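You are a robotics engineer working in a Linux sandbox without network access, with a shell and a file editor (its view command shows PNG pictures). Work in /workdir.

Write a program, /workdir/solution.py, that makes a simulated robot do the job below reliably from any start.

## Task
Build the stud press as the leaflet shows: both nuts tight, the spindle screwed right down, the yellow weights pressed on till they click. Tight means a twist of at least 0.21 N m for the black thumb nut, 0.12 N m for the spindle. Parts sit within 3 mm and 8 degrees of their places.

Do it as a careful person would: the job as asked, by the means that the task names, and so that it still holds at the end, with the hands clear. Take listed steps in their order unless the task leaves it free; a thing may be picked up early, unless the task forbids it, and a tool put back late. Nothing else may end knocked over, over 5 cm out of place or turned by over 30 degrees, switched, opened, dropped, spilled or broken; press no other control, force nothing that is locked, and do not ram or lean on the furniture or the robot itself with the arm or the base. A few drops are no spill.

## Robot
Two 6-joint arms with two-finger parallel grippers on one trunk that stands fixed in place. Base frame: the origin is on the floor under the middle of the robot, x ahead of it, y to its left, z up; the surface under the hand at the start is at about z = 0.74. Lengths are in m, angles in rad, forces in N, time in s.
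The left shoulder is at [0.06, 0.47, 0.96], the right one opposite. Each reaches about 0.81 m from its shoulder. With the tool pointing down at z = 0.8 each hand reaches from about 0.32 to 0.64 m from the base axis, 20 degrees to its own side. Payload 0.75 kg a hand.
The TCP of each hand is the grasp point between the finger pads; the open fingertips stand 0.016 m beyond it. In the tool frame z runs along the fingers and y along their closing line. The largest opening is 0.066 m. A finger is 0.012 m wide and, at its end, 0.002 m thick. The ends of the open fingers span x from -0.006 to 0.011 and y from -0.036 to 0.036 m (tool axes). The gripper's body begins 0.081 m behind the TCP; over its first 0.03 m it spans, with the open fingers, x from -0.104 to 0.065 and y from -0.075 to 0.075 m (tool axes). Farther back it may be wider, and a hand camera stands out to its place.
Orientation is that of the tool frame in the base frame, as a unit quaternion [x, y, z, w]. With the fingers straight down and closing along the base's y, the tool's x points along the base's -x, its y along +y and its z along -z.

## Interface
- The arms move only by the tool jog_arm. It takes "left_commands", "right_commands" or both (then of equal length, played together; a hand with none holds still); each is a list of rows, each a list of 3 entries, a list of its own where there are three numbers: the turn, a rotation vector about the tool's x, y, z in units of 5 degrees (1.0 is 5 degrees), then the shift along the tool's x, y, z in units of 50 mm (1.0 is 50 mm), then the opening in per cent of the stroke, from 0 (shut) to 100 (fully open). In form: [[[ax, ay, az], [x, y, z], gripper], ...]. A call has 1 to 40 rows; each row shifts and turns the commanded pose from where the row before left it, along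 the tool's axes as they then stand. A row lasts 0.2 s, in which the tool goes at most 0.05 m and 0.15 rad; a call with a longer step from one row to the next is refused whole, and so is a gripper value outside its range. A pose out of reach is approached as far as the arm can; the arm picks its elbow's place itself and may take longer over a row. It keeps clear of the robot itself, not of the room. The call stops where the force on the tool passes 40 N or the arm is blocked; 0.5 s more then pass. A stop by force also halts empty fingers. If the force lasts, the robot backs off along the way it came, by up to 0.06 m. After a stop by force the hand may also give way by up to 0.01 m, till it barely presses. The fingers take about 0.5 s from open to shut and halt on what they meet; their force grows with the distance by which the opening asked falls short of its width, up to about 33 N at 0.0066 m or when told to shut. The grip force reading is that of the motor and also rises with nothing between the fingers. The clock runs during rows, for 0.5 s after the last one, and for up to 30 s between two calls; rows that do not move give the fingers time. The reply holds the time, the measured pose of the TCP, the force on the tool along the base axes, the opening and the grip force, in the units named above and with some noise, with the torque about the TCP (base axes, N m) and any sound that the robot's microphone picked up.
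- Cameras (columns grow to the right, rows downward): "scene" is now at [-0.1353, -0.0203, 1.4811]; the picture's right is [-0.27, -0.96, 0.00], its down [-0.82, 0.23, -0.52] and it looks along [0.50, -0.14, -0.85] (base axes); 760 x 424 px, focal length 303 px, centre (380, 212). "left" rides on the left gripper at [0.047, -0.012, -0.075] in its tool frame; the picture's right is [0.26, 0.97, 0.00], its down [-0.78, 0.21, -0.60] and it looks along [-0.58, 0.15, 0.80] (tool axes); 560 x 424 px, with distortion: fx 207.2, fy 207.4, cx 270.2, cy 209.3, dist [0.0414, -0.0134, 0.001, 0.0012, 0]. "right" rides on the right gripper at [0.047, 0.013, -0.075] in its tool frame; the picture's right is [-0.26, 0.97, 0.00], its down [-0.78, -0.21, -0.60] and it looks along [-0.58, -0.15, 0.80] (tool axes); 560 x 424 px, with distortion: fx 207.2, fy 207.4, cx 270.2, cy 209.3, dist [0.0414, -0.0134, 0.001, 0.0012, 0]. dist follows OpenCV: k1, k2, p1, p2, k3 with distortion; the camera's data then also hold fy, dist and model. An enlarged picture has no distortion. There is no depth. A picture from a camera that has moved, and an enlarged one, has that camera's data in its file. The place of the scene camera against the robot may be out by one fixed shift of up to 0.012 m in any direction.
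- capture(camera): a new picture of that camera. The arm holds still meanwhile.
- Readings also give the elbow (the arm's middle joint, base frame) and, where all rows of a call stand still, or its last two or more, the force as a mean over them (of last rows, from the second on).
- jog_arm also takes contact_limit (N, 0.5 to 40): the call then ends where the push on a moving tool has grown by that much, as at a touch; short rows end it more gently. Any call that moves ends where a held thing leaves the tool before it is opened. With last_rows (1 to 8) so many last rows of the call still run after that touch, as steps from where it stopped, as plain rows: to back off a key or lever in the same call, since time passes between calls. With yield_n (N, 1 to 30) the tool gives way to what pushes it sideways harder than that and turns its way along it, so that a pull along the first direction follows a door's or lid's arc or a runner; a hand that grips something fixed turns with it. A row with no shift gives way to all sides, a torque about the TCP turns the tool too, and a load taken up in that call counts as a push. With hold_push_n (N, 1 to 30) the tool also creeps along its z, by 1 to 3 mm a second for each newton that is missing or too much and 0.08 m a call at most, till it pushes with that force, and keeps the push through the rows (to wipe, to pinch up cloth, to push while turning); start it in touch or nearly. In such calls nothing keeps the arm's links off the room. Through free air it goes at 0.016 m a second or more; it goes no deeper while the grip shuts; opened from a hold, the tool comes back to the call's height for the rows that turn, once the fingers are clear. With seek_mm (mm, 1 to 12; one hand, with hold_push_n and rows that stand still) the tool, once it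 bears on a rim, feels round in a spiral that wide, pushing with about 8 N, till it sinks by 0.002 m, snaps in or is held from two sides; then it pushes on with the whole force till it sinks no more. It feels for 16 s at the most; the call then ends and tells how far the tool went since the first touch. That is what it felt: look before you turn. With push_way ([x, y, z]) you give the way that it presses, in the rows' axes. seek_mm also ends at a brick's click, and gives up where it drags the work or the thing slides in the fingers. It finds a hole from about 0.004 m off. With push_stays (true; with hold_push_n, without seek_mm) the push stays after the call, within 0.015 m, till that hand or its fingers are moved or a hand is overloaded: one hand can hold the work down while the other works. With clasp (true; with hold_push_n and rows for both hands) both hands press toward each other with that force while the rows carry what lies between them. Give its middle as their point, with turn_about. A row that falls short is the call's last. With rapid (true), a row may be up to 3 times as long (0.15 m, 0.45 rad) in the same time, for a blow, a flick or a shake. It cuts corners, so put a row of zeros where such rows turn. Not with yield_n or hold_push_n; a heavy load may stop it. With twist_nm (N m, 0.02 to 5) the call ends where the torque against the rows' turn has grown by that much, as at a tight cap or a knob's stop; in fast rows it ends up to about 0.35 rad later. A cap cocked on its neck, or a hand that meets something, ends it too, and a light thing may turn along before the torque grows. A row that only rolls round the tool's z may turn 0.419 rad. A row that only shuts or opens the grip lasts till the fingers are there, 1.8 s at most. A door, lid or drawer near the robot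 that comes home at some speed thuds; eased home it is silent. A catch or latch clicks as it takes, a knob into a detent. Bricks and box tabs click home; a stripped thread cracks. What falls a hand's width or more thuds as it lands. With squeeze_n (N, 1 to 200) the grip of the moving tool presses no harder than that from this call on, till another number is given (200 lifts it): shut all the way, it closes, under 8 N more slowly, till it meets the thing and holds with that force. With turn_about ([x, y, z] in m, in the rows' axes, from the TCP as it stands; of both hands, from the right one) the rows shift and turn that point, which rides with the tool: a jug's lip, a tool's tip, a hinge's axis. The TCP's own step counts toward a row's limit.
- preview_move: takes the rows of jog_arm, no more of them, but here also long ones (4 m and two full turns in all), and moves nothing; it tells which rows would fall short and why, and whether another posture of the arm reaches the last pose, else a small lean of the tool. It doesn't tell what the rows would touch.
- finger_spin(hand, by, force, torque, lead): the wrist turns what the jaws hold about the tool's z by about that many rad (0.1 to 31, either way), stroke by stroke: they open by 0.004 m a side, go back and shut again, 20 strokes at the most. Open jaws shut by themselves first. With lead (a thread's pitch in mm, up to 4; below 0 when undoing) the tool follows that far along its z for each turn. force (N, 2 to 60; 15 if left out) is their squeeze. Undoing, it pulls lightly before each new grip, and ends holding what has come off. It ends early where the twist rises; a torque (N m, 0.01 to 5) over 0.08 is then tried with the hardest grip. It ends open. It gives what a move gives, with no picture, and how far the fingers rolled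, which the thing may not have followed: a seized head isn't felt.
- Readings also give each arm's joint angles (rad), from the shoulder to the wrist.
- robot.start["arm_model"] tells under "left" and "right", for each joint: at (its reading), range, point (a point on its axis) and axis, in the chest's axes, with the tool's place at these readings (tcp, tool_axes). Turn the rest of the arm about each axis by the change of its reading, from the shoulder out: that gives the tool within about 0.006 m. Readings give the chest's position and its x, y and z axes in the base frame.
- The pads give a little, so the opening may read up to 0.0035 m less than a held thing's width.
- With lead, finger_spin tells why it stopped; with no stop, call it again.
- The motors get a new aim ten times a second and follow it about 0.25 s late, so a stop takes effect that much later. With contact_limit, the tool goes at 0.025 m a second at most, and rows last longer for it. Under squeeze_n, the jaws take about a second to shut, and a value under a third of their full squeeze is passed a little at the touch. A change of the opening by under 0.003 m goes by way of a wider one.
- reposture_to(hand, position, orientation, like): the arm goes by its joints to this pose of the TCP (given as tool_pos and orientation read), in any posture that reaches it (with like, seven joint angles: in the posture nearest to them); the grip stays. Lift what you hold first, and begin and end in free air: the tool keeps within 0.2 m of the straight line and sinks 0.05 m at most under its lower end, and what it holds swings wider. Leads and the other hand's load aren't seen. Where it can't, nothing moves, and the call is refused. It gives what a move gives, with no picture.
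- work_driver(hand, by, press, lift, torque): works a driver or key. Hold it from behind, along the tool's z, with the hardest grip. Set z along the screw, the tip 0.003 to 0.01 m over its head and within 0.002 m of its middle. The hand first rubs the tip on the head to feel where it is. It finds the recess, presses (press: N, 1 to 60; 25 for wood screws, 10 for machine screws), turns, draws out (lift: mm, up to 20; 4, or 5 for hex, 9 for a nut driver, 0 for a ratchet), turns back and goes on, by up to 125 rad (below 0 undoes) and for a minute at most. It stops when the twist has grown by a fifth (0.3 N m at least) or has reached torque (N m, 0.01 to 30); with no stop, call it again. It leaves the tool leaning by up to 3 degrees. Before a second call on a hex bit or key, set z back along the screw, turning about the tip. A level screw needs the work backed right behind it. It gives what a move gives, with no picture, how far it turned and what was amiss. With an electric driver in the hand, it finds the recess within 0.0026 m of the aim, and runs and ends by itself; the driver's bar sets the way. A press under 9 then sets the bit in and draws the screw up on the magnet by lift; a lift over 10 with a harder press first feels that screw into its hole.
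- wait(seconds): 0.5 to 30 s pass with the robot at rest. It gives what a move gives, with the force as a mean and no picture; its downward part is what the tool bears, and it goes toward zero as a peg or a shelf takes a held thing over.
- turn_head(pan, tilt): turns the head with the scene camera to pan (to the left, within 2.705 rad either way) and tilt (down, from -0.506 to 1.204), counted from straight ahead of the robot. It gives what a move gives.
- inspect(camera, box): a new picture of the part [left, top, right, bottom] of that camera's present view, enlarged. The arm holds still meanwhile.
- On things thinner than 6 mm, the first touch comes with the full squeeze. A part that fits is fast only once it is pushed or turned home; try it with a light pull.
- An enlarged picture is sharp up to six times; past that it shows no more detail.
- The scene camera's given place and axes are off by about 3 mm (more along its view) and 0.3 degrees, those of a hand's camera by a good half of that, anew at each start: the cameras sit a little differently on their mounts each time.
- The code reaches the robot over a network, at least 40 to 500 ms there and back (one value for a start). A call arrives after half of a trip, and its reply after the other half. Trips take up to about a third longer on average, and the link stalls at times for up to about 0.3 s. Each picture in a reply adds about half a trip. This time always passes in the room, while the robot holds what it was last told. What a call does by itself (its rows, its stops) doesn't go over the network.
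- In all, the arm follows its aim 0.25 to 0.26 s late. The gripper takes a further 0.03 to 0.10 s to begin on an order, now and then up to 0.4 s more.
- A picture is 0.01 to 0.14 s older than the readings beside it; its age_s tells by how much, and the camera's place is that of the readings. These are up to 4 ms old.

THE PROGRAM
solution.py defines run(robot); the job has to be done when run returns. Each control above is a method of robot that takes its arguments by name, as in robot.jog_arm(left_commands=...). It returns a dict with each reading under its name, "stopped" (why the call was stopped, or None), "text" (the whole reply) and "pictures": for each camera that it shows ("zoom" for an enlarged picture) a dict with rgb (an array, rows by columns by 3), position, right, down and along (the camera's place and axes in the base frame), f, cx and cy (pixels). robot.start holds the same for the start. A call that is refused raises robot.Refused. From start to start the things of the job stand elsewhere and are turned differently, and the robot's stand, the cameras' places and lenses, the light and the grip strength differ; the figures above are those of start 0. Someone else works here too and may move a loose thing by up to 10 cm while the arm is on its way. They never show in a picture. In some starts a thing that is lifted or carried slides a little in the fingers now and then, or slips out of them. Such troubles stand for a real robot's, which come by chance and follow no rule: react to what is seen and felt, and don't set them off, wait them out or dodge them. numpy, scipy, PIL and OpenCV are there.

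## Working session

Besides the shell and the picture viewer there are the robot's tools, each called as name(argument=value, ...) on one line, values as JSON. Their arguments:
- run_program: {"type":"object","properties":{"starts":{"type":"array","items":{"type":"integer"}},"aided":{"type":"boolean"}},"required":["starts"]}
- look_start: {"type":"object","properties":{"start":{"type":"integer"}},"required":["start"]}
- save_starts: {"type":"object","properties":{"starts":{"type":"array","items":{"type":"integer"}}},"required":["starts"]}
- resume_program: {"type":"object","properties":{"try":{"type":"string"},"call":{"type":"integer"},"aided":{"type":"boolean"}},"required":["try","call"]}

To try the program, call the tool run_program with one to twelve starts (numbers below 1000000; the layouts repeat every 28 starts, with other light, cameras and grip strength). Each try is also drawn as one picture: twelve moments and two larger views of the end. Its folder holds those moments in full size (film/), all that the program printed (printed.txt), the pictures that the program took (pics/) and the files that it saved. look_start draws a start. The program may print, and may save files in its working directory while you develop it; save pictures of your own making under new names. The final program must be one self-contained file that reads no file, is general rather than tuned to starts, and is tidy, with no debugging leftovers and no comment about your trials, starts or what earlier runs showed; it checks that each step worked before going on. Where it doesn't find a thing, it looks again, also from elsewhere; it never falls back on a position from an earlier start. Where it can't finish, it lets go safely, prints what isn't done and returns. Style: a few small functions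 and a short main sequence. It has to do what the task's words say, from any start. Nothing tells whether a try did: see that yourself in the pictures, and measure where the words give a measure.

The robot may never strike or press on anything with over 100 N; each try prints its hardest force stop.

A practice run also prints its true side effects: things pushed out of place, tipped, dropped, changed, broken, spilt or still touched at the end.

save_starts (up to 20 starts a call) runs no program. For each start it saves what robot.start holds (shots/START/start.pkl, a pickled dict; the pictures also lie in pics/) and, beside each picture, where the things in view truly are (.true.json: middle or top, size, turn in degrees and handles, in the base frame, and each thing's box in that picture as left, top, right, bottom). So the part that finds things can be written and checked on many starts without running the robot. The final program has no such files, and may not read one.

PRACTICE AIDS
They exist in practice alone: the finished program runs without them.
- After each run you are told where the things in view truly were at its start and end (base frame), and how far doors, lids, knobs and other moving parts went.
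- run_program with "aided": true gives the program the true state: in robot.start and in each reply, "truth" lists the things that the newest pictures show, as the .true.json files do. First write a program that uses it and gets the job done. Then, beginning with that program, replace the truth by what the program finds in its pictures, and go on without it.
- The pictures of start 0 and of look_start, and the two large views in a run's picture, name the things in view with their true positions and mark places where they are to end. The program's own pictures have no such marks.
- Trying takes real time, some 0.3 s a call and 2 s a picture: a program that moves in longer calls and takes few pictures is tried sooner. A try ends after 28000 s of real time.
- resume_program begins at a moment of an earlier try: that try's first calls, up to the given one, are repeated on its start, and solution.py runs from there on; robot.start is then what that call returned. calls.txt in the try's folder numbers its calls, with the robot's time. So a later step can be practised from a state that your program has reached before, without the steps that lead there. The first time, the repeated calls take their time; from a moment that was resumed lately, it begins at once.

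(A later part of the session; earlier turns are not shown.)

```bash
cd /workdir && cat src/h_cell.py src/j_bed.py src/m_main.py
```

```text
# ---------------------------------------------------------------- the robot at its bench

SEARCH_ORDER = ["bed", "block", 70 * MM, "cross bar", "ram plate", "rest", "spring", "weight", "fence", 36 * MM,
                "anvil", "nut", "bush", "washer", "spindle", "punch", 14 * MM]
SURE, FAIR, LIKELY = 0.36, 0.29, 0.22


class Cell:
    """The arms, the bench, and all that is known to stand on it."""

    def __init__(self, robot):
        self.robot, self.arms = robot, [Arm(robot, "left"), Arm(robot, "right")]
        self.things, self.phantoms, self.strangers, self.fixtures = [], [], [], [Thing("obstacle", np.eye(4), PLINTH)]
        self.wide = self.scene = self.bench = self.table = None
        self.begun = False

    def all(self, kind):
        return [thing for thing in self.things if thing.kind == kind]

    def the(self, kind):
        if not self.all(kind):
            raise Trouble(f"no {kind} is to be seen")
        return self.all(kind)[0]

    def lacks(self, kind):
        return kind in SHAPES and len(self.all(kind)) < 1 + (kind in TWICE)

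    def besides(self, *things):
        return [thing for thing in self.things if thing not in things]

    def other(self, arm):
        return self.arms[arm is self.arms[0]]

    @property
    def bed(self):
        return self.the("bed")

    @property
    def built(self):
        return [thing for thing in self.things if thing.fitted]

    @property
    def loose(self):
        return [thing for thing in self.things if thing.kind in PINCHES and not thing.fitted]

    def find(self, kind, views, known):
        return find(kind, views, known, self.table, self.begun, self.strangers)

    def relocate(self, thing, T):
        """Corrects a thing's pose; the bed takes all that is on it along."""
        change = T @ inverse(thing.T)
        for moved in [thing] + self.built * (thing.kind == "bed"):
            moved.T = change @ moved.T


def parking(arm):
    return pointing_down((0.24, arm.side * 0.47, 1.10))


def learn_bench(cell):
    """Maps the bench and calibrates cameras and arms against each other."""
    for arm in cell.arms:
        arm.move(parking(arm), stride=0.045)
    cell.robot.turn_head(pan=0, tilt=0.9)
    cell.wide = View(cell.robot.capture(camera="scene")["pictures"]["scene"])
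    bench, shots = BenchMap(scene_picture(cell.robot, cell.wide)), []
    for arm in cell.arms:
        tones = []
        for T in calibration_poses(arm):
            arm.move(T, stride=0.045, still=2)
            view = arm.snap()
            found = bench.locate(view, [45, 12, 5])
            if found:
                shots.append((arm, arm.q, *found))
                tones.append(view.bench_tone)
        arm.move(parking(arm), stride=0.045)
        if len(tones) < 3:
            raise Trouble(f"the {arm.name} hand's camera doesn't make out the bench")
        arm.bench_tone = np.median(tones, 0)
    calibrate(cell.arms, cell.wide, shots)
    cell.table = find_table(cell.wide)
    cell.fixtures.append(cell.table)


def follow_bed(cell):
    """Finds the half-built press again, should it have been moved."""
    others = cell.besides(cell.bed, *cell.built)
    views, hiding = [cell.scene], [(thing.shape, thing.T) for thing in others]
    T, quality = refit(Group([cell.bed, *cell.built]), cell.bed.T, views, spreads(5, 0, 0, 3), hiding)
    sure, U = find("bed", views, others, cell.table)
    if sure > LIKELY:
        U = min(lookalikes("bed", U), key=lambda V: norm(difference(V, T)))
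        T, quality = max((T, quality), fit(Group([cell.bed, *cell.built]), U, views, spreads(8, 0, 0, 4), hiding), key=lambda found: found[1])
    if quality > LIKELY and norm(difference(T, cell.bed.T)[:3]) > 2 * MM:
        cell.relocate(cell.bed, T)


def recheck(cell, thing):
    """Forgets a thing that isn't where it was. One that only the scene camera still sees there was something else."""
    others = cell.besides(thing)
    sure, T = judged(thing.kind, thing.T, [cell.scene], others, 5)
    share, free = coverage(thing.kind, thing.T, cell.scene, others)
    moved = share < 0.4 * free - 0.1 or sure > SURE and norm(carry(T, thing.shape.middle) - thing.middle) > 4 * MM
    if moved or thing.doubted:
        cell.things.remove(thing)
        cell.phantoms += [thing] * (not moved and thing.kind != "bed")


def viewpoints(cell, hints):
    """Arms and their poses for a look at the hinted places, and then at the whole bench."""
    nearest = [min(cell.arms, key=lambda arm: reach_of(arm, hint)) for hint in hints]
    spots = [(arm, np.maximum(hint, -0.46) + EZ * 0.13, np.arctan2(*(hint - arm.points[1])[1::-1])) for arm, hint in zip(nearest, hints)]
    spots += [(arm, (x, arm.side * y, BENCH + 0.17), -arm.side * yaw)
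              for x, yaw in ((0.53, 2.75), (0.5, 0), (0.36, 0)) for arm in cell.arms for y in (0.44, 0.17)]
    for arm, position, yaw in spots:
        poses = [arm.drawn_in(raised(pointing_down(position, yaw), height)) for height in (0, 0.04, 0.08)]
        yield from [(arm, T) for T in poses if strain(cell, arm, T, STROKE, EZ * MM) < 5][:1]


def look_round(cell, kind, known, hints):
    """Seeks with the hands' cameras a part that the scene camera doesn't show well."""
    sightings = [(FAIR, None)]
    for arm, T in viewpoints(cell, hints):
        arm.opening = STROKE
        travel(cell, arm, T)
        view = arm.look(cell.bench)
        sure, T = cell.find(kind, [view], known)
        if sure > LIKELY:
            close = arm.zoom(view, carry(T, SHAPES[kind].middle), SHAPES[kind].radius + 0.02)
            sure, T = cell.find(kind, [view, close, cell.scene], known)
        if sure > SURE:
            return T
        sightings.append((sure, T))
    return best(sightings, 1)[0][1]


def seek(cell, kind):
    """The pose of one more thing of this kind, or None. Once work has begun, a hand's camera has to see how it lies."""
    phantoms = [thing for thing in cell.phantoms if thing.kind == kind]
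    known = [thing for thing in cell.things if thing.kind in SHAPES or thing.shape.radius > 0.1]
    sure, T = cell.find(kind, [cell.scene], (known if cell.begun else cell.things) + phantoms)
    likely = ([T] if sure > LIKELY else []) + [thing.T for thing in phantoms]
    hints = [carry(T, SHAPES[kind].middle) for T in likely[::1 if sure > 0.45 else -1]]
    if kind in PINCHES and (cell.begun or sure <= SURE):
        found = look_round(cell, kind, known, hints)
        if found is not None:
            return found
        cell.phantoms = [thing for thing in cell.phantoms if thing not in phantoms]
    return likely[0] if likely else None


def survey(cell):
    """Checks what is known against a new scene picture, and seeks the parts that are missing."""
    for arm in cell.arms:
        park(cell, arm)
    cell.scene = scene_picture(cell.robot, cell.wide)
    cell.bench = BenchMap(cell.scene)
    cell.things = cell.besides(*cell.all("obstacle"))
    if cell.built:
        follow_bed(cell)
    for thing in cell.besides(*cell.built, *cell.all("bed") * bool(cell.built)):
        recheck(cell, thing)
    for kind in SEARCH_ORDER:
        if kind not in SHAPES:
            cell.things += find_clutter(cell.scene, cell.things, cell.table, kind)
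        while cell.lacks(kind):
            T = seek(cell, kind)
            if T is None:
                break
            thing = Thing(kind, T)
            cell.things = [other for other in cell.things if other.kind in SHAPES or other.shape.radius > 0.1
                           or other.shape.distance(thing.middle[None]) > 0] + [thing]
    if not cell.begun:
        cell.begun, cell.strangers = True, [thing for thing in cell.all("obstacle") if thing.middle[1] < -0.3]


# ---------------------------------------------------------------- moving among things

CRAMPED = 30
MARGINS = np.array([0.1, 0.02, 0, 0.1, 0.12, 0.08])


def gaps(cell, arm, q, gap, ignore=(), loaded=False):
    """For each thing, how near the arm comes to it."""
    bodies = arm.bodies(q, gap)[:2 + loaded]
    return np.array([min(clearance(shape, T, thing.shape, thing.T) for shape, T in bodies)
                     for thing in cell.besides(*ignore) + cell.fixtures])


def route(arm, end, height):
    """Joint readings for going up to a height, across, and down to the readings end."""
    legs, q = [], arm.q
    for foot in (arm.q, end):
        T = arm.tool_at(foot)
        T = arm.drawn_in(raised(T, height - T[2, 3])) if height > T[2, 3] + 1e-4 else T
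        top = arm.joints_passing(T, foot)
        legs.append(arm.line(arm.tool_at(top), q, 0.035, top))
        q = top
    return legs + [arm.line(arm.tool_at(end), q, 0.025, end)]


def fly(cell, arm, goal):
    """Takes the tool to the pose goal on the lowest clear route."""
    end, lowest = arm.posture(goal), max(arm.tool[2, 3], goal[2, 3])
    if end is None:
        raise Trouble(f"the {arm.name} hand can't reach there")
    for height in np.r_[lowest, np.arange(lowest + 0.025, BENCH + 0.33, 0.025)]:
        up, across, down = route(arm, end, height)
        if all(gaps(cell, arm, q, max(arm.opening, arm.gap), loaded=True).min() > 16 * MM for q in across[-2::-1]):
            break
    if not arm.follow(up + up[-1:] * (len(up) > 1) + across + across[-1:] * (len(down) > 1) + down, still=1):
        raise Trouble(f"the {arm.name} arm was {arm.reply['stopped']}")


def parked(arm):
    return norm(difference(parking(arm), arm.tool)) < 0.1


def park(cell, arm):
    if not parked(arm):
        fly(cell, arm, parking(arm))


def travel(cell, arm, goal):
    park(cell, cell.other(arm))
    fly(cell, arm, goal)


def strain(cell, arm, T, gap, way, ignore=(), limit=np.inf):
    """How awkward it is to hold the tool at T and to draw it back by the shift way; infinite if it can't be done."""
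    back = pose(T[:3, 3] + way, T[:3, :3])
    stretch = max(arm.stretch(T), arm.stretch(back), 0.94)
    cost = ((stretch - 0.94) / 0.03) ** 2 + 0.2 * (1 + T[0, 0]) + (max(slant(T) - 47 * DEG, 0) / (6 * DEG)) ** 2
    q = arm.posture(T) if slant(T) < 68 * DEG and stretch < 0.985 and cost < limit else None
    drawn = None if q is None else arm.joints_for(back, q)
    if drawn is None or (arm.spare(np.array([q, drawn])) < MARGINS).any():
        return np.inf
    cost += (q[5] / 3.5) ** 4 + (max(abs(q[5]) - 2.7, 0) / 0.15) ** 2 + (max(0.7 - q[4], 0) / 0.3) ** 2
    for part in (0, 0.5, 1):
        room = gaps(cell, arm, arm.joints_passing(pose(T[:3, 3] + way * part, T[:3, :3]), q), gap, ignore)
        cost += np.sum(np.maximum(11 * MM - room, 0) ** 2) / (6 * MM) ** 2 / (1 + 3 * part) + CRAMPED * (room.min() < 2.5 * MM)
        if room.min() < -1 * MM or cost > limit:
            return np.inf
    return cost


def easiest(options, cost_of, limit=np.inf):
    """The least cost under the limit, and its option; cost_of is told the cost to beat."""
    found = np.inf, None
    for option in options:
        cost = cost_of(option, limit)
        if cost < limit:
            found, limit = (cost, option), cost - 0.05
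    return found


# ---------------------------------------------------------------- drawing the bed within reach

LEVER = 0.36
PULLS = np.vstack([ring(length, 45) for length in np.arange(0.015, 0.2, 0.015)])


def towed(posts, lead, goals):
    """Where both posts end when one is drawn straight to each goal and the other trails it."""
    length, pull = 2 * POST * MM, goals - posts[lead]
    way, start = np.arctan2(pull[:, 1], pull[:, 0]), np.arctan2(*(posts[lead] - posts[1 - lead])[1::-1])
    end = way + 2 * np.arctan(np.tan(wrapped(start - way) / 2) * np.exp(-np.linalg.norm(pull, axis=1) / length))
    trailing = goals - length * np.column_stack([np.cos(end), np.sin(end), 0 * end])
    return np.stack([goals, trailing][::1 - 2 * lead], 1)


def bed_at(posts):
    return upright(*posts.mean(0), np.arctan2(*(posts[1] - posts[0])[1::-1]))


def posts_of(T):
    return carry(T, np.outer(SIDES, EX * POST * MM))


def softly(excesses):
    return np.logaddexp(0, np.array(excesses) / (2 * MM)).sum(0) * 2 * MM


def trespass(cell, posts):
    """By how much beds with these posts are over the bench's edge or too near to what stays in its place."""
    middle, along = posts.mean(-2), unit(posts[:, 1] - posts[:, 0])
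    low, high = SHAPES["bed"].low, SHAPES["bed"].high
    rim = np.stack([middle + along * x + np.cross(EZ, along) * y
                    for x in np.linspace(low[0], high[0], 5) for y in np.linspace(low[1], high[1], 3)], 1)
    near = [0.025 - thing.shape.distances(carry(inverse(thing.T), rim.reshape(-1, 3))).reshape(rim.shape[:2]).min(1)
            for thing in cell.all("block") + cell.all("rest")]
    return softly([-0.006 - inset(cell.table, rim).min(1), 0.215 - rim[..., 0].min(1), *near])


def overreach(cell, posts):
    """By how much beds with these posts are out of the arms' reach."""
    left, right = (reach_of(arm, np.concatenate([posts, posts.mean(1, keepdims=True)], 1)).T for arm in cell.arms)
    return softly([*(np.minimum(left, right)[:2] - 0.545), left[2] - 0.548, *(0.3 * (right - [[0.585], [0.585], [0.55]]))])


def misplacement(cell, posts):
    return (overreach(cell, posts[None]) + trespass(cell, posts[None]))[0]


def pull_reach(arm, post, pulls):
    """How far the wrist must reach for these pulls; infinite where their lines pass too far from the weak shoulder joint."""
    lever = abs(np.cross(post - arm.points[1], unit(pulls))[..., 2])
    return np.where(lever < LEVER, np.maximum(reach_of(arm, post), reach_of(arm, post + pulls)) - 0.2 * lever, np.inf)


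def tows(cell, posts, count):
    """Some differing tows that bring the bed nearer: the effort, the post that leads, and where both posts end."""
    found, parts = [], np.array([thing.middle for thing in cell.loose]).reshape(-1, 3)
    for lead in (0, 1):
        backing = PULLS @ unit(posts[1 - lead] - posts[lead])
        reach = np.min([pull_reach(arm, posts[lead], PULLS) for arm in cell.arms], 0)
        able = (reach < 0.61) & (backing < 0.6 * np.linalg.norm(PULLS, axis=1))
        if able.any():
            ends = towed(posts, lead, posts[lead] + PULLS[able])
            met = np.linalg.norm(ends.mean(1)[:, None] - parts, axis=-1) < 0.1
            efforts = (3 * MM + 0.02 * np.linalg.norm(PULLS[able], axis=1) + 0.15 * backing[able].clip(0)
                       + 0.2 * (reach[able] - 0.54).clip(0) + 1.5 * MM * met.sum(1))
            merits = 1 - efforts - overreach(cell, ends) - 5 * trespass(cell, ends)
            found += [(efforts[k], lead, ends[k]) for k in peaks(merits, ends[:, lead], 0.025, count)]
    return found


def prospect(cell, posts, depth):
    """The least that is left of the misplacement after up to depth tows, with their effort."""
    left = misplacement(cell, posts)
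    further = tows(cell, posts, 2) if depth and left > 4 * MM else []
    return min([left] + [effort + trespass(cell, end[None])[0] + prospect(cell, end, depth - 1) for effort, _, end in further])


def tow_grip(cell, lead, swept, ignore):
    """The arm, its poses at the start and the end of a tow with the fingers closing along the pull, and its way up."""
    bed, start = cell.bed, cell.bed.T
    points = [posts_of(there.T)[lead] for there in swept]
    way = np.arctan2(*(points[-1] - points[0])[1::-1])

    def poses(option):
        _, askew, height, angle, side = option
        return [upright(*point[:2], BENCH + height, way + askew + side * np.pi / 2) @ pointing_down((0, 0, 0), tilt=(0, angle))
                @ inverse(PINCH) for point in points]

    def cost_of(option, limit):
        arm, askew, height, angle, _ = option
        cost = (askew / (8 * DEG)) ** 2 + (angle / (40 * DEG)) ** 2 + height / 0.05
        for k in (0, 7, 2, 4):
            bed.T, T = swept[k].T, poses(option)[k]
            if cost < limit:
                cost += strain(cell, arm, T, 0.05, EZ * (0.175 - height), ignore, limit - cost)
        bed.T = start
        return cost

    arms = [arm for arm in cell.arms if pull_reach(arm, points[0], points[-1] - points[0]) < 1]
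    angles = np.array([0, 15, -15, 30, -30, 42, -42, 52, -52]) * DEG
    found = easiest(itertools.product(arms, np.array([0, 18, -18]) * DEG, (0.085, 0.06), angles, SIDES), cost_of)[1]
    return found and (found[0], poses(found)[0], poses(found)[-1], 0.175 - found[2])


def haul(arm, end):
    """Drags what the hand grips straight to end, aiming ahead by as much as the soft arm trails."""
    way, lag, q, stuck = unit((end[:3, 3] - arm.tool[:3, 3]) * (1, 1, 0)), np.zeros(3), arm.q, 0
    while stuck < 4 and arm.gap > 8 * MM:
        left = (end[:3, 3] - arm.tool[:3, 3]) @ way
        aim = arm.drawn_in(pose(end[:3, 3] - way * max(left - 0.016, 0) + lag + EZ * 0.01, end[:3, :3]))
        path = arm.line(aim, q, 0.007)
        if left < 3 * MM or not path or not arm.follow(path, still=1, free=False):
            return
        lag, q = (aim[:3, 3] - arm.tool[:3, 3]) * (1, 1, 0), path[-1]
        lag = unit(lag) * min(norm(lag), 0.055)
        stuck = stuck + 1 if (end[:3, 3] - arm.tool[:3, 3]) @ way > left - 2 * MM else 0


def tow(cell, arm, start, end, rise):
    """Grips a post and draws it until the tool is at end."""
    arm.opening, grip = 0.05, inverse(cell.bed.T) @ start
    travel(cell, arm, raised(start, rise))
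    expect(cell, arm, cell.bed, spreads(3, 0, 0, 2))
    arm.move(cell.bed.T @ grip, stride=0.015, still=1)
    arm.settle(cell.bed.T @ grip, 1.5, 3, 2, 3)
    arm.grip(0)
    arm.stand(2)
    cell.bed.doubted = True
    haul(arm, end)
    arm.follow([arm.q], free=False)
    arm.grip(0.05)
    arm.move(arm.drawn_in(raised(arm.tool, rise)), stride=0.015)


def blocking(cell, swept):
    """The things that beds at these poses come nearer to than is safe, and than the first of them is."""
    rooms = {thing: [clearance(thing.shape, thing.T, bed.shape, bed.T) for bed in swept] for thing in cell.besides(cell.bed)}
    return [thing for thing, room in rooms.items() if min(room) < min(0.018 if thing.kind in PINCHES else 0.012, room[0] - 1 * MM)]


def best_tow(cell):
    """The best tow that a hand can make, if one helps: the post that leads, and the beds along its way."""
    posts = posts_of(cell.bed.T)
    now = misplacement(cell, posts)
    rated = [(effort + trespass(cell, end[None])[0] + 0.04 * misplacement(cell, end) + prospect(cell, end, 2), lead, end)
             for effort, lead, end in tows(cell, posts, 20) if now > 9 * MM]
    for cost, lead, end in sorted(rated, key=lambda item: item[0]):
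        swept = [Thing("bed", bed_at(pair)) for pair in towed(posts, lead, np.linspace(posts[lead] + 1e-6, end[lead], 8))]
        things = blocking(cell, swept)
        if cost < now + 3 * MM and all(thing.kind in PINCHES for thing in things) and tow_grip(cell, lead, swept, things):
            return lead, swept
    return None


def draw_bed_near(cell):
    """Tows the bed by its posts to where both hands can work on it, after clearing its way."""
    for _ in range(10):
        found = best_tow(cell)
        if not found:
            return
        lead, swept = found
        onward = [Thing("bed", upright(*spot, yaw)) for spot in np.linspace(swept[-1].T[:3, 3], (0.32, 0, BENCH), 3)[1:] for yaw in (0, np.pi / 2)]
        for _ in range(8):
            if blocking(cell, swept):
                shift(cell, blocking(cell, swept), keep_out=2 * swept + onward)
        grip = not blocking(cell, swept) and tow_grip(cell, lead, swept, ())
        if grip:
            tow(cell, *grip)
            survey(cell)
    raise Trouble("the bed doesn't come within reach")


# ---------------------------------------------------------------- the job

def free_hand(cell, arm):
    """Sets down what the hand holds, or else opens it and draws it back."""
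    arm.stand()
    if arm.load:
        set_down(cell, arm)
    elif not parked(arm):
        draw_back(arm, min(max(arm.opening, arm.gap + 12 * MM, 0.03), STROKE))


def let_go(cell, arm):
    """Lowers a load for which no spot was found until it touches something, and lets it go."""
    if arm.load:
        bottom = carry(carried(arm), arm.load.shape.corners)[:, 2].min()
        arm.move(raised(arm.tool, BENCH - bottom), free=False, contact_limit=8)
        release(cell, arm)


def clear_hands(cell):
    """Leaves both hands empty and clear of the work."""
    for action, arm in itertools.product((free_hand, let_go, park), cell.arms):
        try:
            action(cell, arm)
        except Exception as trouble:
            print(f"The {arm.name} hand is in trouble: {trouble}")


def persist(cell, action, *arguments):
    """Does an action; where it goes wrong, clears the hands, looks at the bench anew and tries again."""
    for attempt in range(10):
        try:
            if attempt:
                clear_hands(cell)
            if attempt and cell.table:
                survey(cell)
            action(cell, *arguments)
            return True
        except Exception as trouble:
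            print(f"That didn't work: {trouble}")
    return False


def do_step(cell, step):
    if not cell.built:
        draw_bed_near(cell)
    for stray in [thing for thing in cell.loose if on_press(cell, thing) and thing.kind != step.kind]:
        shift(cell, [stray])
    if not step.part(cell):
        put_on(cell, step)
    if step.kind in THREADED:
        screw_down(cell, step.part(cell))


def run(robot):
    cell, steps = Cell(robot), list(STEPS)
    if persist(cell, learn_bench) and persist(cell, survey):
        while steps and persist(cell, do_step, steps[0]):
            steps.pop(0)
    clear_hands(cell)
    print("Not done: " + ", ".join(step.kind for step in steps) if steps else "The press is built.")
```

```bash
cd /workdir && cat src/k_fit.py src/d_parts.py; cat dev/virt.py
```

```text
# ---------------------------------------------------------------- fitting the parts

class Step:
    """A part's seat on its base and, over that seat (mm), the rims to pass, its thread's start and its free drop."""

    def __init__(self, kind, base, seat, gates, thread=0, drop=0):
        self.kind, self.base, self.seat = kind, base, pose(np.array(seat) * MM)
        self.gates, self.thread, self.drop = np.array(gates) * MM, thread * MM, drop * MM

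    def place(self, cell):
        return cell.the(self.base).T @ self.seat

    def part(self, cell):
        return next((thing for thing in cell.built if thing.fitted is self), None)


def on_posts(kind, height, gates, **more):
    return [Step(kind, "bed", (side * POST, 0, height), gates, **more) for side in SIDES]


STEPS = [Step("anvil", "bed", (0, 0, 10.5), [11]),
         Step("fence", "bed", (0, PIN_ROW, DECK), [12], drop=3),
         *on_posts("spring", DECK, [132.5, 99.5], drop=28),
         *on_posts("bush", 66.5, [87.5, 54.5], drop=3),
         Step("ram plate", "bed", (0, 0, 71), [83, 50, 12.5], drop=5),
         Step("punch", "ram plate", (0, 0, -18), [30], drop=12),
         Step("cross bar", "bed", (0, 0, SHOULDER), [33]),
         *on_posts("washer", 135, [19], drop=8),
         *on_posts("nut", 139.5, [14.5], thread=7.7),
         Step("spindle", "cross bar", (0, 0, -16), [32], thread=28),
         *[Step("weight", "spindle", (side * ARM_PIN, 0, 71), [11.5]) for side in SIDES]]
ABOVE = 0.012
WIDE = {"ram plate", "cross bar"}
OFFSETS = [  # where a hole is felt for, in mm along and across the finger pads
    [(0, 0), (0, 0), (0.7, 0), (-0.7, 0)], [(0, 0.8), (0, -0.8), (1.6, 0), (-1.6, 0)], [(2.6, 0), (-2.6, 0), (0, 1.4), (0, -1.4)]]


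def leaving(cell, arm, thing, grip, width, step, limit=np.inf):
    """The cost of fitting a part that is held so, and how it is then turned and how far it drops."""
    place = step.place(cell)

    def cost_of(option, limit):
        turn, drop = option
        penalty = drop / 0.012 + 6 * (step.kind == "spindle" and abs(turn[1, 0]) > 0.1)
        height = step.thread + drop
        return penalty + leave(cell, arm, grip, width, raised(place @ turn, height), step.gates[0] + ABOVE - height, [thing], limit - penalty)

    drops = np.linspace(0, step.drop, 1 + min(4, int(step.drop / (2 * MM))))
    ways = sorted(turns(step.kind, np.eye(4), step.kind == "spindle"), key=lambda turn: abs(turn[1, 0]) > 0.1)
    return easiest([(turn, drop) for drop in drops for turn in ways], cost_of, limit)


def takers(cell, step, thing):
    """The arms and holds that can fit the step's part, with the cost of that, the easiest first."""
    found = [(arm, hold, leaving(cell, arm, thing, hold.grip, hold.width, step)[0])
             for hold in holds(step.kind) if abs(hold.angle) < 55 * DEG and hold.awkward < 2 for arm in cell.arms]
    return sorted([taker for taker in found if taker[2] < np.inf], key=lambda taker: taker[2])


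def fetch(cell, step):
    """Gets the step's part into a hand that can fit it, by way of other spots on the bench if need be."""
    for margin in (12, 20, 40, 80, 80, 80):
        loose = [thing for thing in cell.all(step.kind) if not thing.fitted]
        loose = [thing for thing in loose if on_press(cell, thing)] or loose
        if not loose:
            raise Trouble(f"no {step.kind} is to be seen")
        able = takers(cell, step, loose[0])
        if not able:
            raise Trouble(f"neither hand can bring the {step.kind} to its place")
        found = taking(cell, [(arm, thing, hold, cost) for arm, hold, cost in able for thing in loose], able[0][2] + margin)[1]
        if found and not lying_on(cell, [found[1]]):
            pick(cell, *found)
            return found[0]
        shift(cell, loose, able)
    raise Trouble(f"the {step.kind} can't be brought into a good grip")


def sight(cell, arm, step):
    """Looks at the load and at what it goes onto, and corrects the poses of both."""
    view = check_load(cell, arm)
    wide = step.kind in WIDE
    close = arm.zoom(view, carry(step.place(cell), EZ * step.gates[0] + EX * POST * MM * wide * np.sign(step.place(cell)[:3, 0] @ -arm.tool[:3, 0])), 0.02)
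    if not align(cell, arm, [view, close]):
        cell.bed.doubted = True
        raise Trouble("the bed isn't where it was")
    if step.base != "bed":
        base = cell.the(step.base)
        seat = upright(*base.fitted.place(cell)[:3, 3], heading(base.T))
        T, quality = fit(base.shape, seat, [view, close], spreads(1.2, 0.4, 0, 2), hiding(cell, arm, base))
        base.T = T if quality > 0.25 else base.T


def height_over(arm, place):
    return carried(arm)[2, 3] - place[2, 3]


def peck(arm, place, gate):
    """Lines the load up just over a rim and lowers it lightly; says whether it went past."""
    if abs(height_over(arm, place) - gate) > 8 * MM:
        arm.move(tool_for(arm, raised(place, gate + 4 * MM)), stride=0.008, still=1)
    arm.settle(tool_for(arm, raised(place, gate + 2 * MM)), 0.5, 1.2, 1)
    for depth in (1.5, 4, 6.5):
        arm.nudge(tool_for(arm, raised(place, gate - depth * MM)), spreads(0.8, 1, 2, 2).diagonal(), free=False)
        if height_over(arm, place) < gate - 2.8 * MM:
            return True
    return False


def pass_gate(cell, arm, step, turn, gate, offsets):
    """Tries to get the load past a rim, aiming off by each of the offsets in turn. A slender part's tip is less sure."""
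    for along, across in np.array(offsets) * (2 if step.kind in SLENDER else 1, 1):
        place, closing = step.place(cell) @ turn, arm.tool[:3, 1] * (MM, MM, 0)
        if height_over(arm, place) < gate - 2.8 * MM or peck(arm, pose(along * np.cross(closing, EZ) + across * closing) @ place, gate):
            return True
        arm.move(tool_for(arm, raised(place, gate + 5 * MM)), free=False)
        check_load(cell, arm) if step.kind in WIDE else sight(cell, arm, step)
    return False


def come_over(cell, arm, step):
    """Brings the load over its place; gives its turn there and the height at which it is to be let go.

    A wide load hides the posts, and is first held to one side of them.
    """
    for _ in range(3):
        held = arm.load_pose
        found = leaving(cell, arm, arm.load, inverse(held), arm.hold.width, step)[1]
        if not found:
            raise Trouble(f"the {step.kind} sits badly in the fingers")
        over = tool_for(arm, raised(step.place(cell) @ found[0], step.gates[0] + ABOVE))
        asides = [arm.drawn_in(raised(over @ pose(EY * side * 0.035), 0.01)) for side in (arm.side, -arm.side)]
        travel(cell, arm, max(asides, key=lambda T: abs(difference(T, over)[:3] @ over[:3, 1]).round(2)) if step.kind in WIDE else over)
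        sight(cell, arm, step)
        if (abs(difference(arm.load_pose, held)) < spreads(5, 5, 5, 5).diagonal()).all():
            break
    if step.kind in WIDE:
        arm.move(tool_for(arm, raised(step.place(cell) @ found[0], step.gates[0] + ABOVE)), stride=0.015, still=1)
    return found[0], step.thread + found[1]


def push_home(arm, step, place, height):
    """Lowers the load to a height over its place, pushing as need be; a weight must be heard to snap on."""
    arm.move(tool_for(arm, raised(place, height - 3 * MM * (height <= step.thread))), stride=0.008, still=2, free=False)
    for force, margin in ((3, 2.2), (6, 3), (10, 4), (None, 5)):
        if arm.snapped if step.kind == "weight" else height_over(arm, place) < height + margin * MM:
            return
        if not force:
            raise Trouble(f"the {step.kind} doesn't go home")
        arm.push(force)


def install(cell, step):
    """Fetches the step's part, lowers it onto its seat or thread, lets go and measures where it is."""
    arm = fetch(cell, step)
    arm.snapped = False
    for offsets in OFFSETS:
        turn, height = come_over(cell, arm, step)
        if all(pass_gate(cell, arm, step, turn, gate, offsets) for gate in step.gates):
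            break
    else:
        arm.hold.failures += 1
        raise Trouble(f"the {step.kind} doesn't go on")
    push_home(arm, step, step.place(cell) @ turn, height)
    thing = release(cell, arm)
    thing.T = raised(step.place(cell) @ turn, step.thread)
    if not measure(cell, arm, thing, spreads(0.8, 3, 1.5, 2 * (thing.kind not in ROUND))) and step.kind != "weight":
        thing.doubted = True
        raise Trouble(f"the {step.kind} isn't to be seen in its place")
    return thing


def seated(cell, step, thing):
    x, y, z = difference(thing.T, step.place(cell))[:3]
    return np.hypot(x, y) < 3 * MM and -7 * MM < z < step.thread + 5.5 * MM and lean(thing.T) < 6 * DEG


def put_on(cell, step):
    """Gets the step's part onto its seat or thread, unless it sits there already."""
    there = [thing for thing in cell.loose if thing.kind == step.kind != "weight" and seated(cell, step, thing)]
    thing = there[0] if there else install(cell, step)
    if not seated(cell, step, thing):
        thing.doubted = True
        raise Trouble(f"the {step.kind} doesn't sit right")
    place = step.place(cell)
    thing.T, thing.fitted = upright(*thing.T[:2, 3], np.clip(thing.T[2, 3], place[2, 3], place[2, 3] + step.thread), heading(thing.T)), step


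# ---------------------------------------------------------------- the parts (mm, z up from each part's foot)

POST, PIN, PIN_ROW, ARM_PIN = 58, 26, 44, 48
DECK, SHOULDER, POST_TOP = 21.5, 121, 154
SIDES = (-1, 1)
SHAPES = {
    "bed": Shape(brick(169.5, 107.5, 0, DECK, 0, 6),
                 *[solid for s in SIDES for solid in (Round(13.7, DECK, SHOULDER, s * POST, bevel=1),
                                                      Round(7.8, SHOULDER, POST_TOP, s * POST, bevel=1, sunk=True),
                                                      Round(5.8, DECK, 33.5, s * PIN, PIN_ROW, bevel=1.5))],
                 rims=[(13.1, DECK, 0, 0)]),
    "anvil": Shape(Round(24, 10.5, 23.5), Round(12, 0, 11, sunk=True), rims=[(22.1, 24.3, 0, 0)]),
    "fence": Shape(brick(84, 18, 0, 15.7), rims=[(7.5, 15.7, s * PIN, 0) for s in SIDES]),
    "spring": Shape(Round(26, 0, 45, bevel=1), rims=[(15.2, 45, 0, 0)]),
    "bush": Shape(Round(26.7, 0, 4.5, bevel=0.5), Round(20, 4.5, 16.7, bevel=1.5), rims=[(14.7, 16.7, 0, 0)]),
    "ram plate": Shape(brick(151.5, 37.7, 0, 12), rims=[(13.1, 12, 0, 0)] + [(21.4, 12, s * POST, 0) for s in SIDES]),
    "punch": Shape(Round(22, 30, 50, bevel=2), Round(12, 3, 30, sunk=True), Round(7, 0, 3), rims=[(22, 48, 0, 0)]),
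    "cross bar": Shape(brick(151.6, 31.7, 0, 13.6), Round(21.5, 12, 15.6, sunk=True),
                       rims=[(12.7, 15.6, 0, 0)] + [(9.2, 13.6, s * POST, 0) for s in SIDES]),
    "washer": Shape(Round(22, 0, 4, bevel=0.6), rims=[(9, 4, 0, 0)]),
    "nut": Shape(Round(27.6, 0, 14.3, bevel=0.7, sunk=True), rims=[(8.6, 14.3, 0, 0)]),
    "spindle": Shape(brick(115, 12, 63.5, 71), Round(21.5, 56.5, 74.5, bevel=1), Round(11.2, 1.5, 56.5, sunk=True), Round(9, 0, 3),
                     *[Round(5.8, 71, 82.5, s * ARM_PIN, bevel=1.5) for s in SIDES]),
    "weight": Shape(Ball(29.8, 11.5)),
    "block": Shape(brick(210, 56, 0, 42), rims=[(13, 42, x, 0) for x in (-60, 25, 80)]),
    "rest": Shape(brick(100, 40, 0, 4.5)),
}
PAINT = {"bed": ["blue"], "anvil": ["black"], "fence": ["white", "steel"], "spring": ["red"], "bush": ["brass", "yellow"],
         "ram plate": ["white", "steel"], "punch": ["steel", "black", "white", "shade"], "cross bar": ["blue"], "washer": ["steel", "white"],
         "nut": ["black"], "spindle": ["black", "steel"], "weight": ["yellow"], "block": ["wood"], "rest": ["wood", "brass"]}
TWICE = {"spring", "bush", "washer", "nut", "weight"}
FLAT = {"fence", "ram plate", "cross bar", "bed", "block", "rest"}
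THREADED = {"nut", "spindle"}
SLENDER = {"punch", "spindle"}
ROUND = TWICE | {"anvil", "punch"}
FALLEN = {"anvil": [(90, 0), (180, 0)], "fence": [(90, 0), (90, 90)], "spring": [(90, 0)], "bush": [(107, 0), (180, 0)],
          "punch": [(180, 0)], "cross bar": [(180, 0)], "nut": [(90, 0)]}
PROPPED = {"spindle": [(tip, roll) for tip in (30, 50) for roll in range(-60, 91, 30)], "punch": [(25, 0), (45, 0), (65, 0)]}

TIP = 16.5
HAND_BODY = [brick(43, 153, -99, -70), brick(24, 48, -89, -66, 52), brick(72, 46, -139, -91, -75),
             brick(20, 30, -113, -82, -30), brick(80, 60, -240, -99)]
FOREARM = Shape(Round(76, -35, 260))
PLINTH = Shape(brick(400, 1300, 500, 835, -15))


@lru_cache(maxsize=None)
def hand_shape(gap, short=0):
    """The gripper in tool axes, with its fingers gap mm apart and short mm taken off their tips."""
    sections = [(TIP - short, -2.5, 9.5, 0, 2), (-36, -20, 20, 4, 22), (-49, -25, 28, 5, 26), (-58, -28, 30, 6, 27),
                (-70, -21, 21, 7, 27)]
    fingers = [Solid([(x, side * (gap / 2 + y), z) for z, x0, x1, y0, y1 in part for x in (x0, x1) for y in (y0, y1)])
               for side in SIDES for part in (sections[:2], sections[1:])]
    return Shape(*fingers, *HAND_BODY)
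"""virtual run: perfect arms and eyes; audits gaps.  usage: virt.py [-v] starts"""
from lib import *
import lib, traceback, copy, os
G=lib.__dict__; V='-v' in sys.argv
class Refused(Exception): pass
class Bot:
    Refused=Refused
    def __init__(s,n): s.start=pickle.load(open(f'shots/{n}/start.pkl','rb'))
S=type('S',(),{})()
def say(*a):
    if V: print('   ',*a)
def audit(arm,q):
    cell=S.cell; names=('hand','forearm','load')
    for name,(shape,T) in zip(names,arm.bodies(q,arm.gap)):
        for t in cell.things+cell.fixtures:
            if t is S.target and name=='hand': continue
            if name=='load' and (S.mode in('put','pick','set')): continue
            g=clearance(shape,T,t.shape,t.T)
            if g<2*MM:
                k=(S.tag,S.mode,name,t.kind if t is not cell.table else 'table'); S.close[k]=min(S.close.get(k,1),g)
def follow(arm,path,still=0,free=True,**o):
    for q in path:
        if S.mode!='tow':
            audit(arm,(q+arm.q)/2); audit(arm,q)
        arm.q=q
    S.time+=0.2*(len(path)+still)+0.8; return True
def play(arm,rows,**o):
    S.time+=0.2*len(rows)+0.8; arm.reply=dict(stopped='torque' if 'twist_nm' in o and S.seated else None,text='')
    arm.gap=max(arm.opening,S.width if arm.opening==0 else 0); arm.snapped=True; return True
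_roll=Arm.roll
def roll(arm,by,rate=0.4,**o):
    arm.q=arm.q-np.eye(6)[5]*arm.side*by; assert abs(arm.q[5])<3.06,arm.q; return _roll(arm,by,rate,**o)
Arm.follow,Arm.play,Arm.roll=follow,play,roll
def stub(f): G[f.__name__]=f; return f
def wrap(name,mode,before=None,after=None):
    f=G[name]
    def g(*a,**k):
        old=S.mode; S.mode=mode or old
        if before: before(*a,**k)
        try: r=f(*a,**k)
        finally: S.mode=old
        if after: after(r,*a,**k)
        return r
    G[name]=g
@stub
def measure(cell,arm,thing,spread): S.time+=2; return True
@stub
def check_load(cell,arm): S.time+=2
@stub
def sight(cell,arm,step): S.time+=3
@stub
def survey(cell):
    for arm in cell.arms: park(cell,arm)
    S.time+=40
@stub
def height_of(cell,arm,thing):
    S.n+=1; S.seated=S.n>2; return 0 if S.seated else 0.004
def b_pick(cell,arm,thing,hold):
    S.width,S.target=hold.width,thing; S.line+=f' {thing.kind[:3]}{arm.name[0].upper()}{hold.angle/DEG:.0f}'+(f'~{hold.awkward:.0f}' if hold.awkward else ''); S.tag=thing.kind
wrap('pick','pick',b_pick)
wrap('fly','fly')
def a_set(r,cell,arm,*a,**k): t=cell.things[-1]; S.line+=f'>({t.T[0,3]*100:.0f},{t.T[1,3]*100:.0f}{",lying" if lean(t.T)>1 else ""})'
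wrap('set_down','set',None,a_set)
def b_tow(cell,arm,start,end,rise): S.width,S.target=0.0137,cell.bed; S.tag='tow'
def a_tow(r,cell,arm,start,end,rise):
    cell.bed.T=S.swept[-1].T; S.line+=f' TOW{arm.name[0].upper()}{np.arccos(-start[2,2])/DEG:.0f}s{np.arccos(min(1,abs(unit(end[:3,3]-start[:3,3])@start[:3,1])))/DEG:.0f}>({cell.bed.T[0,3]*100:.0f},{cell.bed.T[1,3]*100:.0f},{heading(cell.bed.T)/DEG:.0f};{misplacement(cell,posts_of(cell.bed.T))/MM:.0f})'
wrap('tow','tow',b_tow,a_tow)
wrap('best_tow',None,None,lambda r,c:setattr(S,'swept',r and r[1]))
wrap('pass_gate','put'); wrap('push_home','put')
def b_screw(cell,thing): S.n,S.seated,S.width,S.target=0,False,holds(thing.kind)[0].width,thing
wrap('screw_down','screw',b_screw)
def layout(n):
    d=pickle.load(open(f'pics/lay{n}.pkl','rb')); cell=Cell(Bot(n)); sol=lambda c:Shape(Solid(c/MM))
    cell.things=[Thing(k,T,None if c is None else sol(c)) for k,T,c in d['things']]
    cell.table=Thing('obstacle',np.eye(4),sol(d['table'])); cell.fixtures.append(cell.table)
    for arm in cell.arms: arm.q=arm.posture(parking(arm))
    if n in (1,4,7):
        tr=d['truth']; off=cell.bed.middle-tr['press bed'][0]['centre']; t=tr['spindle'][0]
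        T=upright(0,0,BENCH,(t['yaw']+{1:180,4:180,7:0}[n])*DEG)@resting('spindle',90); T[:2,3]+=(np.array(t['centre'])+off-carry(T,SHAPES['spindle'].middle))[:2]
        sp=Thing('spindle',T); cell.things=[x for x in cell.things if not(x.kind=='obstacle' and norm((x.middle-sp.middle)[:2])<0.06)]+[sp]
        if n==7:
            p=cell.the('punch'); p.T=upright(*(np.array(tr['steel punch die'][0]['centre'])+off)[:2]); cell.things=[x for x in cell.things if not(x.kind=='obstacle' and norm((x.middle-p.middle)[:2])<0.04)]
    return cell
def logged_state(p):
    import off
    c=off.state(p); cell=Cell(Bot(0)); sol=lambda c:Shape(Solid(c/MM))
    cell.things=[Thing(t.kind,t.T,sol(t.shape.corners) if t.kind=='obstacle' else None) for t in c.things]
    for t,u in zip(cell.things,c.things): t.fitted=u.fitted and STEPS[off.STEPS.index(u.fitted)]
    cell.table=Thing('obstacle',np.eye(4),sol(c.table.shape.corners)); cell.fixtures.append(cell.table)
    for arm in cell.arms: arm.q=arm.posture(parking(arm))
    return cell
if __name__=='__main__':
  for n in [a for a in sys.argv[1:] if a!='-v']:
    S.cell=cell=layout(int(n)) if n.isdigit() else logged_state(n); n=n.replace('/','_'); S.close={}; S.time=0; S.line=f'start {n} bed({cell.bed.T[0,3]*100:.0f},{cell.bed.T[1,3]*100:.0f},{heading(cell.bed.T)/DEG:.0f}):'; S.mode=S.tag=S.target=None; S.seated=False; t0=time.time(); slow=[]
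    if os.environ.get('FALL'):
        k,*v=os.environ['FALL'].split(','); tip,roll,x,y,yaw=map(float,v); [t for t in cell.all(k) if not t.fitted][0].T=upright(x,y,BENCH,yaw*DEG)@resting(k,tip,roll)
    for step in STEPS[:int(os.environ.get('N',99))]:
        t1=time.time()
        if step.part(cell): continue
        if os.environ.get('ONLY') and step.kind not in os.environ['ONLY'] and cell.built:
            t=[t for t in cell.all(step.kind) if not t.fitted][0]; t.T,t.fitted=step.place(cell),step; continue
        try: do_step(cell,step)
        except Exception as e:
            S.line+=f' !!{step.kind}: {e}'; pickle.dump(([(t.kind,t.T,t.shape.corners if t.kind=='obstacle' else None,t.fitted and STEPS.index(t.fitted)) for t in cell.things],[(a.q,a.load and a.load.kind,a.load_pose) for a in cell.arms]),open(f'/tmp/fail{n}.pkl','wb'))
            if not isinstance(e,Trouble): S.line+='\n'+traceback.format_exc()[-700:]
            break
        if time.time()-t1>20: slow.append(f'{step.kind} {time.time()-t1:.0f}s')
    print(S.line,f'| sim {S.time:.0f}s cpu {time.time()-t0:.0f}s',slow)
    if S.close: print('    close:',', '.join(f"{'/'.join(map(str,k))} {v/MM:.1f}" for k,v in S.close.items()))
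    sys.stdout.flush()
def failed(n):
    cell=layout(n); th,ar=pickle.load(open(f'/tmp/fail{n}.pkl','rb'))
    cell.things=[Thing(k,T,None if c is None else Shape(Solid(c/MM))) for k,T,c,f in th]
    for t,x in zip(cell.things,th): t.fitted=None if x[3] is None else STEPS[x[3]]
    for a,(q,k,P) in zip(cell.arms,ar): a.q,a.load,a.load_pose=q,k and Thing(k,np.eye(4)),P
    return cell
def why(cell,thing,top=8):
    out=[]
    for arm in cell.arms:
        for hold in holds(thing.kind):
            for U in turns(thing.kind,thing.T):
                T=U@hold.entry
                if abs(T[2,1])>0.5 or T[2,2]>-0.4: continue
                q=arm.posture(T)
                if q is None: out.append((-arm.stretch(T),arm.name,round(hold.angle/DEG),'stretch %.3f'%arm.stretch(T))); continue
                g=gaps(cell,arm,q,hold.opening,[thing]); k=g.argmin(); th=(cell.besides(thing)+cell.fixtures)[k]
                out.append((g[k],arm.name,round(hold.angle/DEG),round((hold.grip@PINCH)[2,3]/MM),'lean %.0f'%(np.arccos(-T[2,2])/DEG),'side %.2f'%T[2,1],'table' if th is cell.table else th.kind,'%.1f'%(g[k]/MM),'back',arm.joints_for(T@BACK,q) is not None))
    for o in sorted(out,key=lambda o:-o[0])[:top]: print('   ',o[1:])
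```

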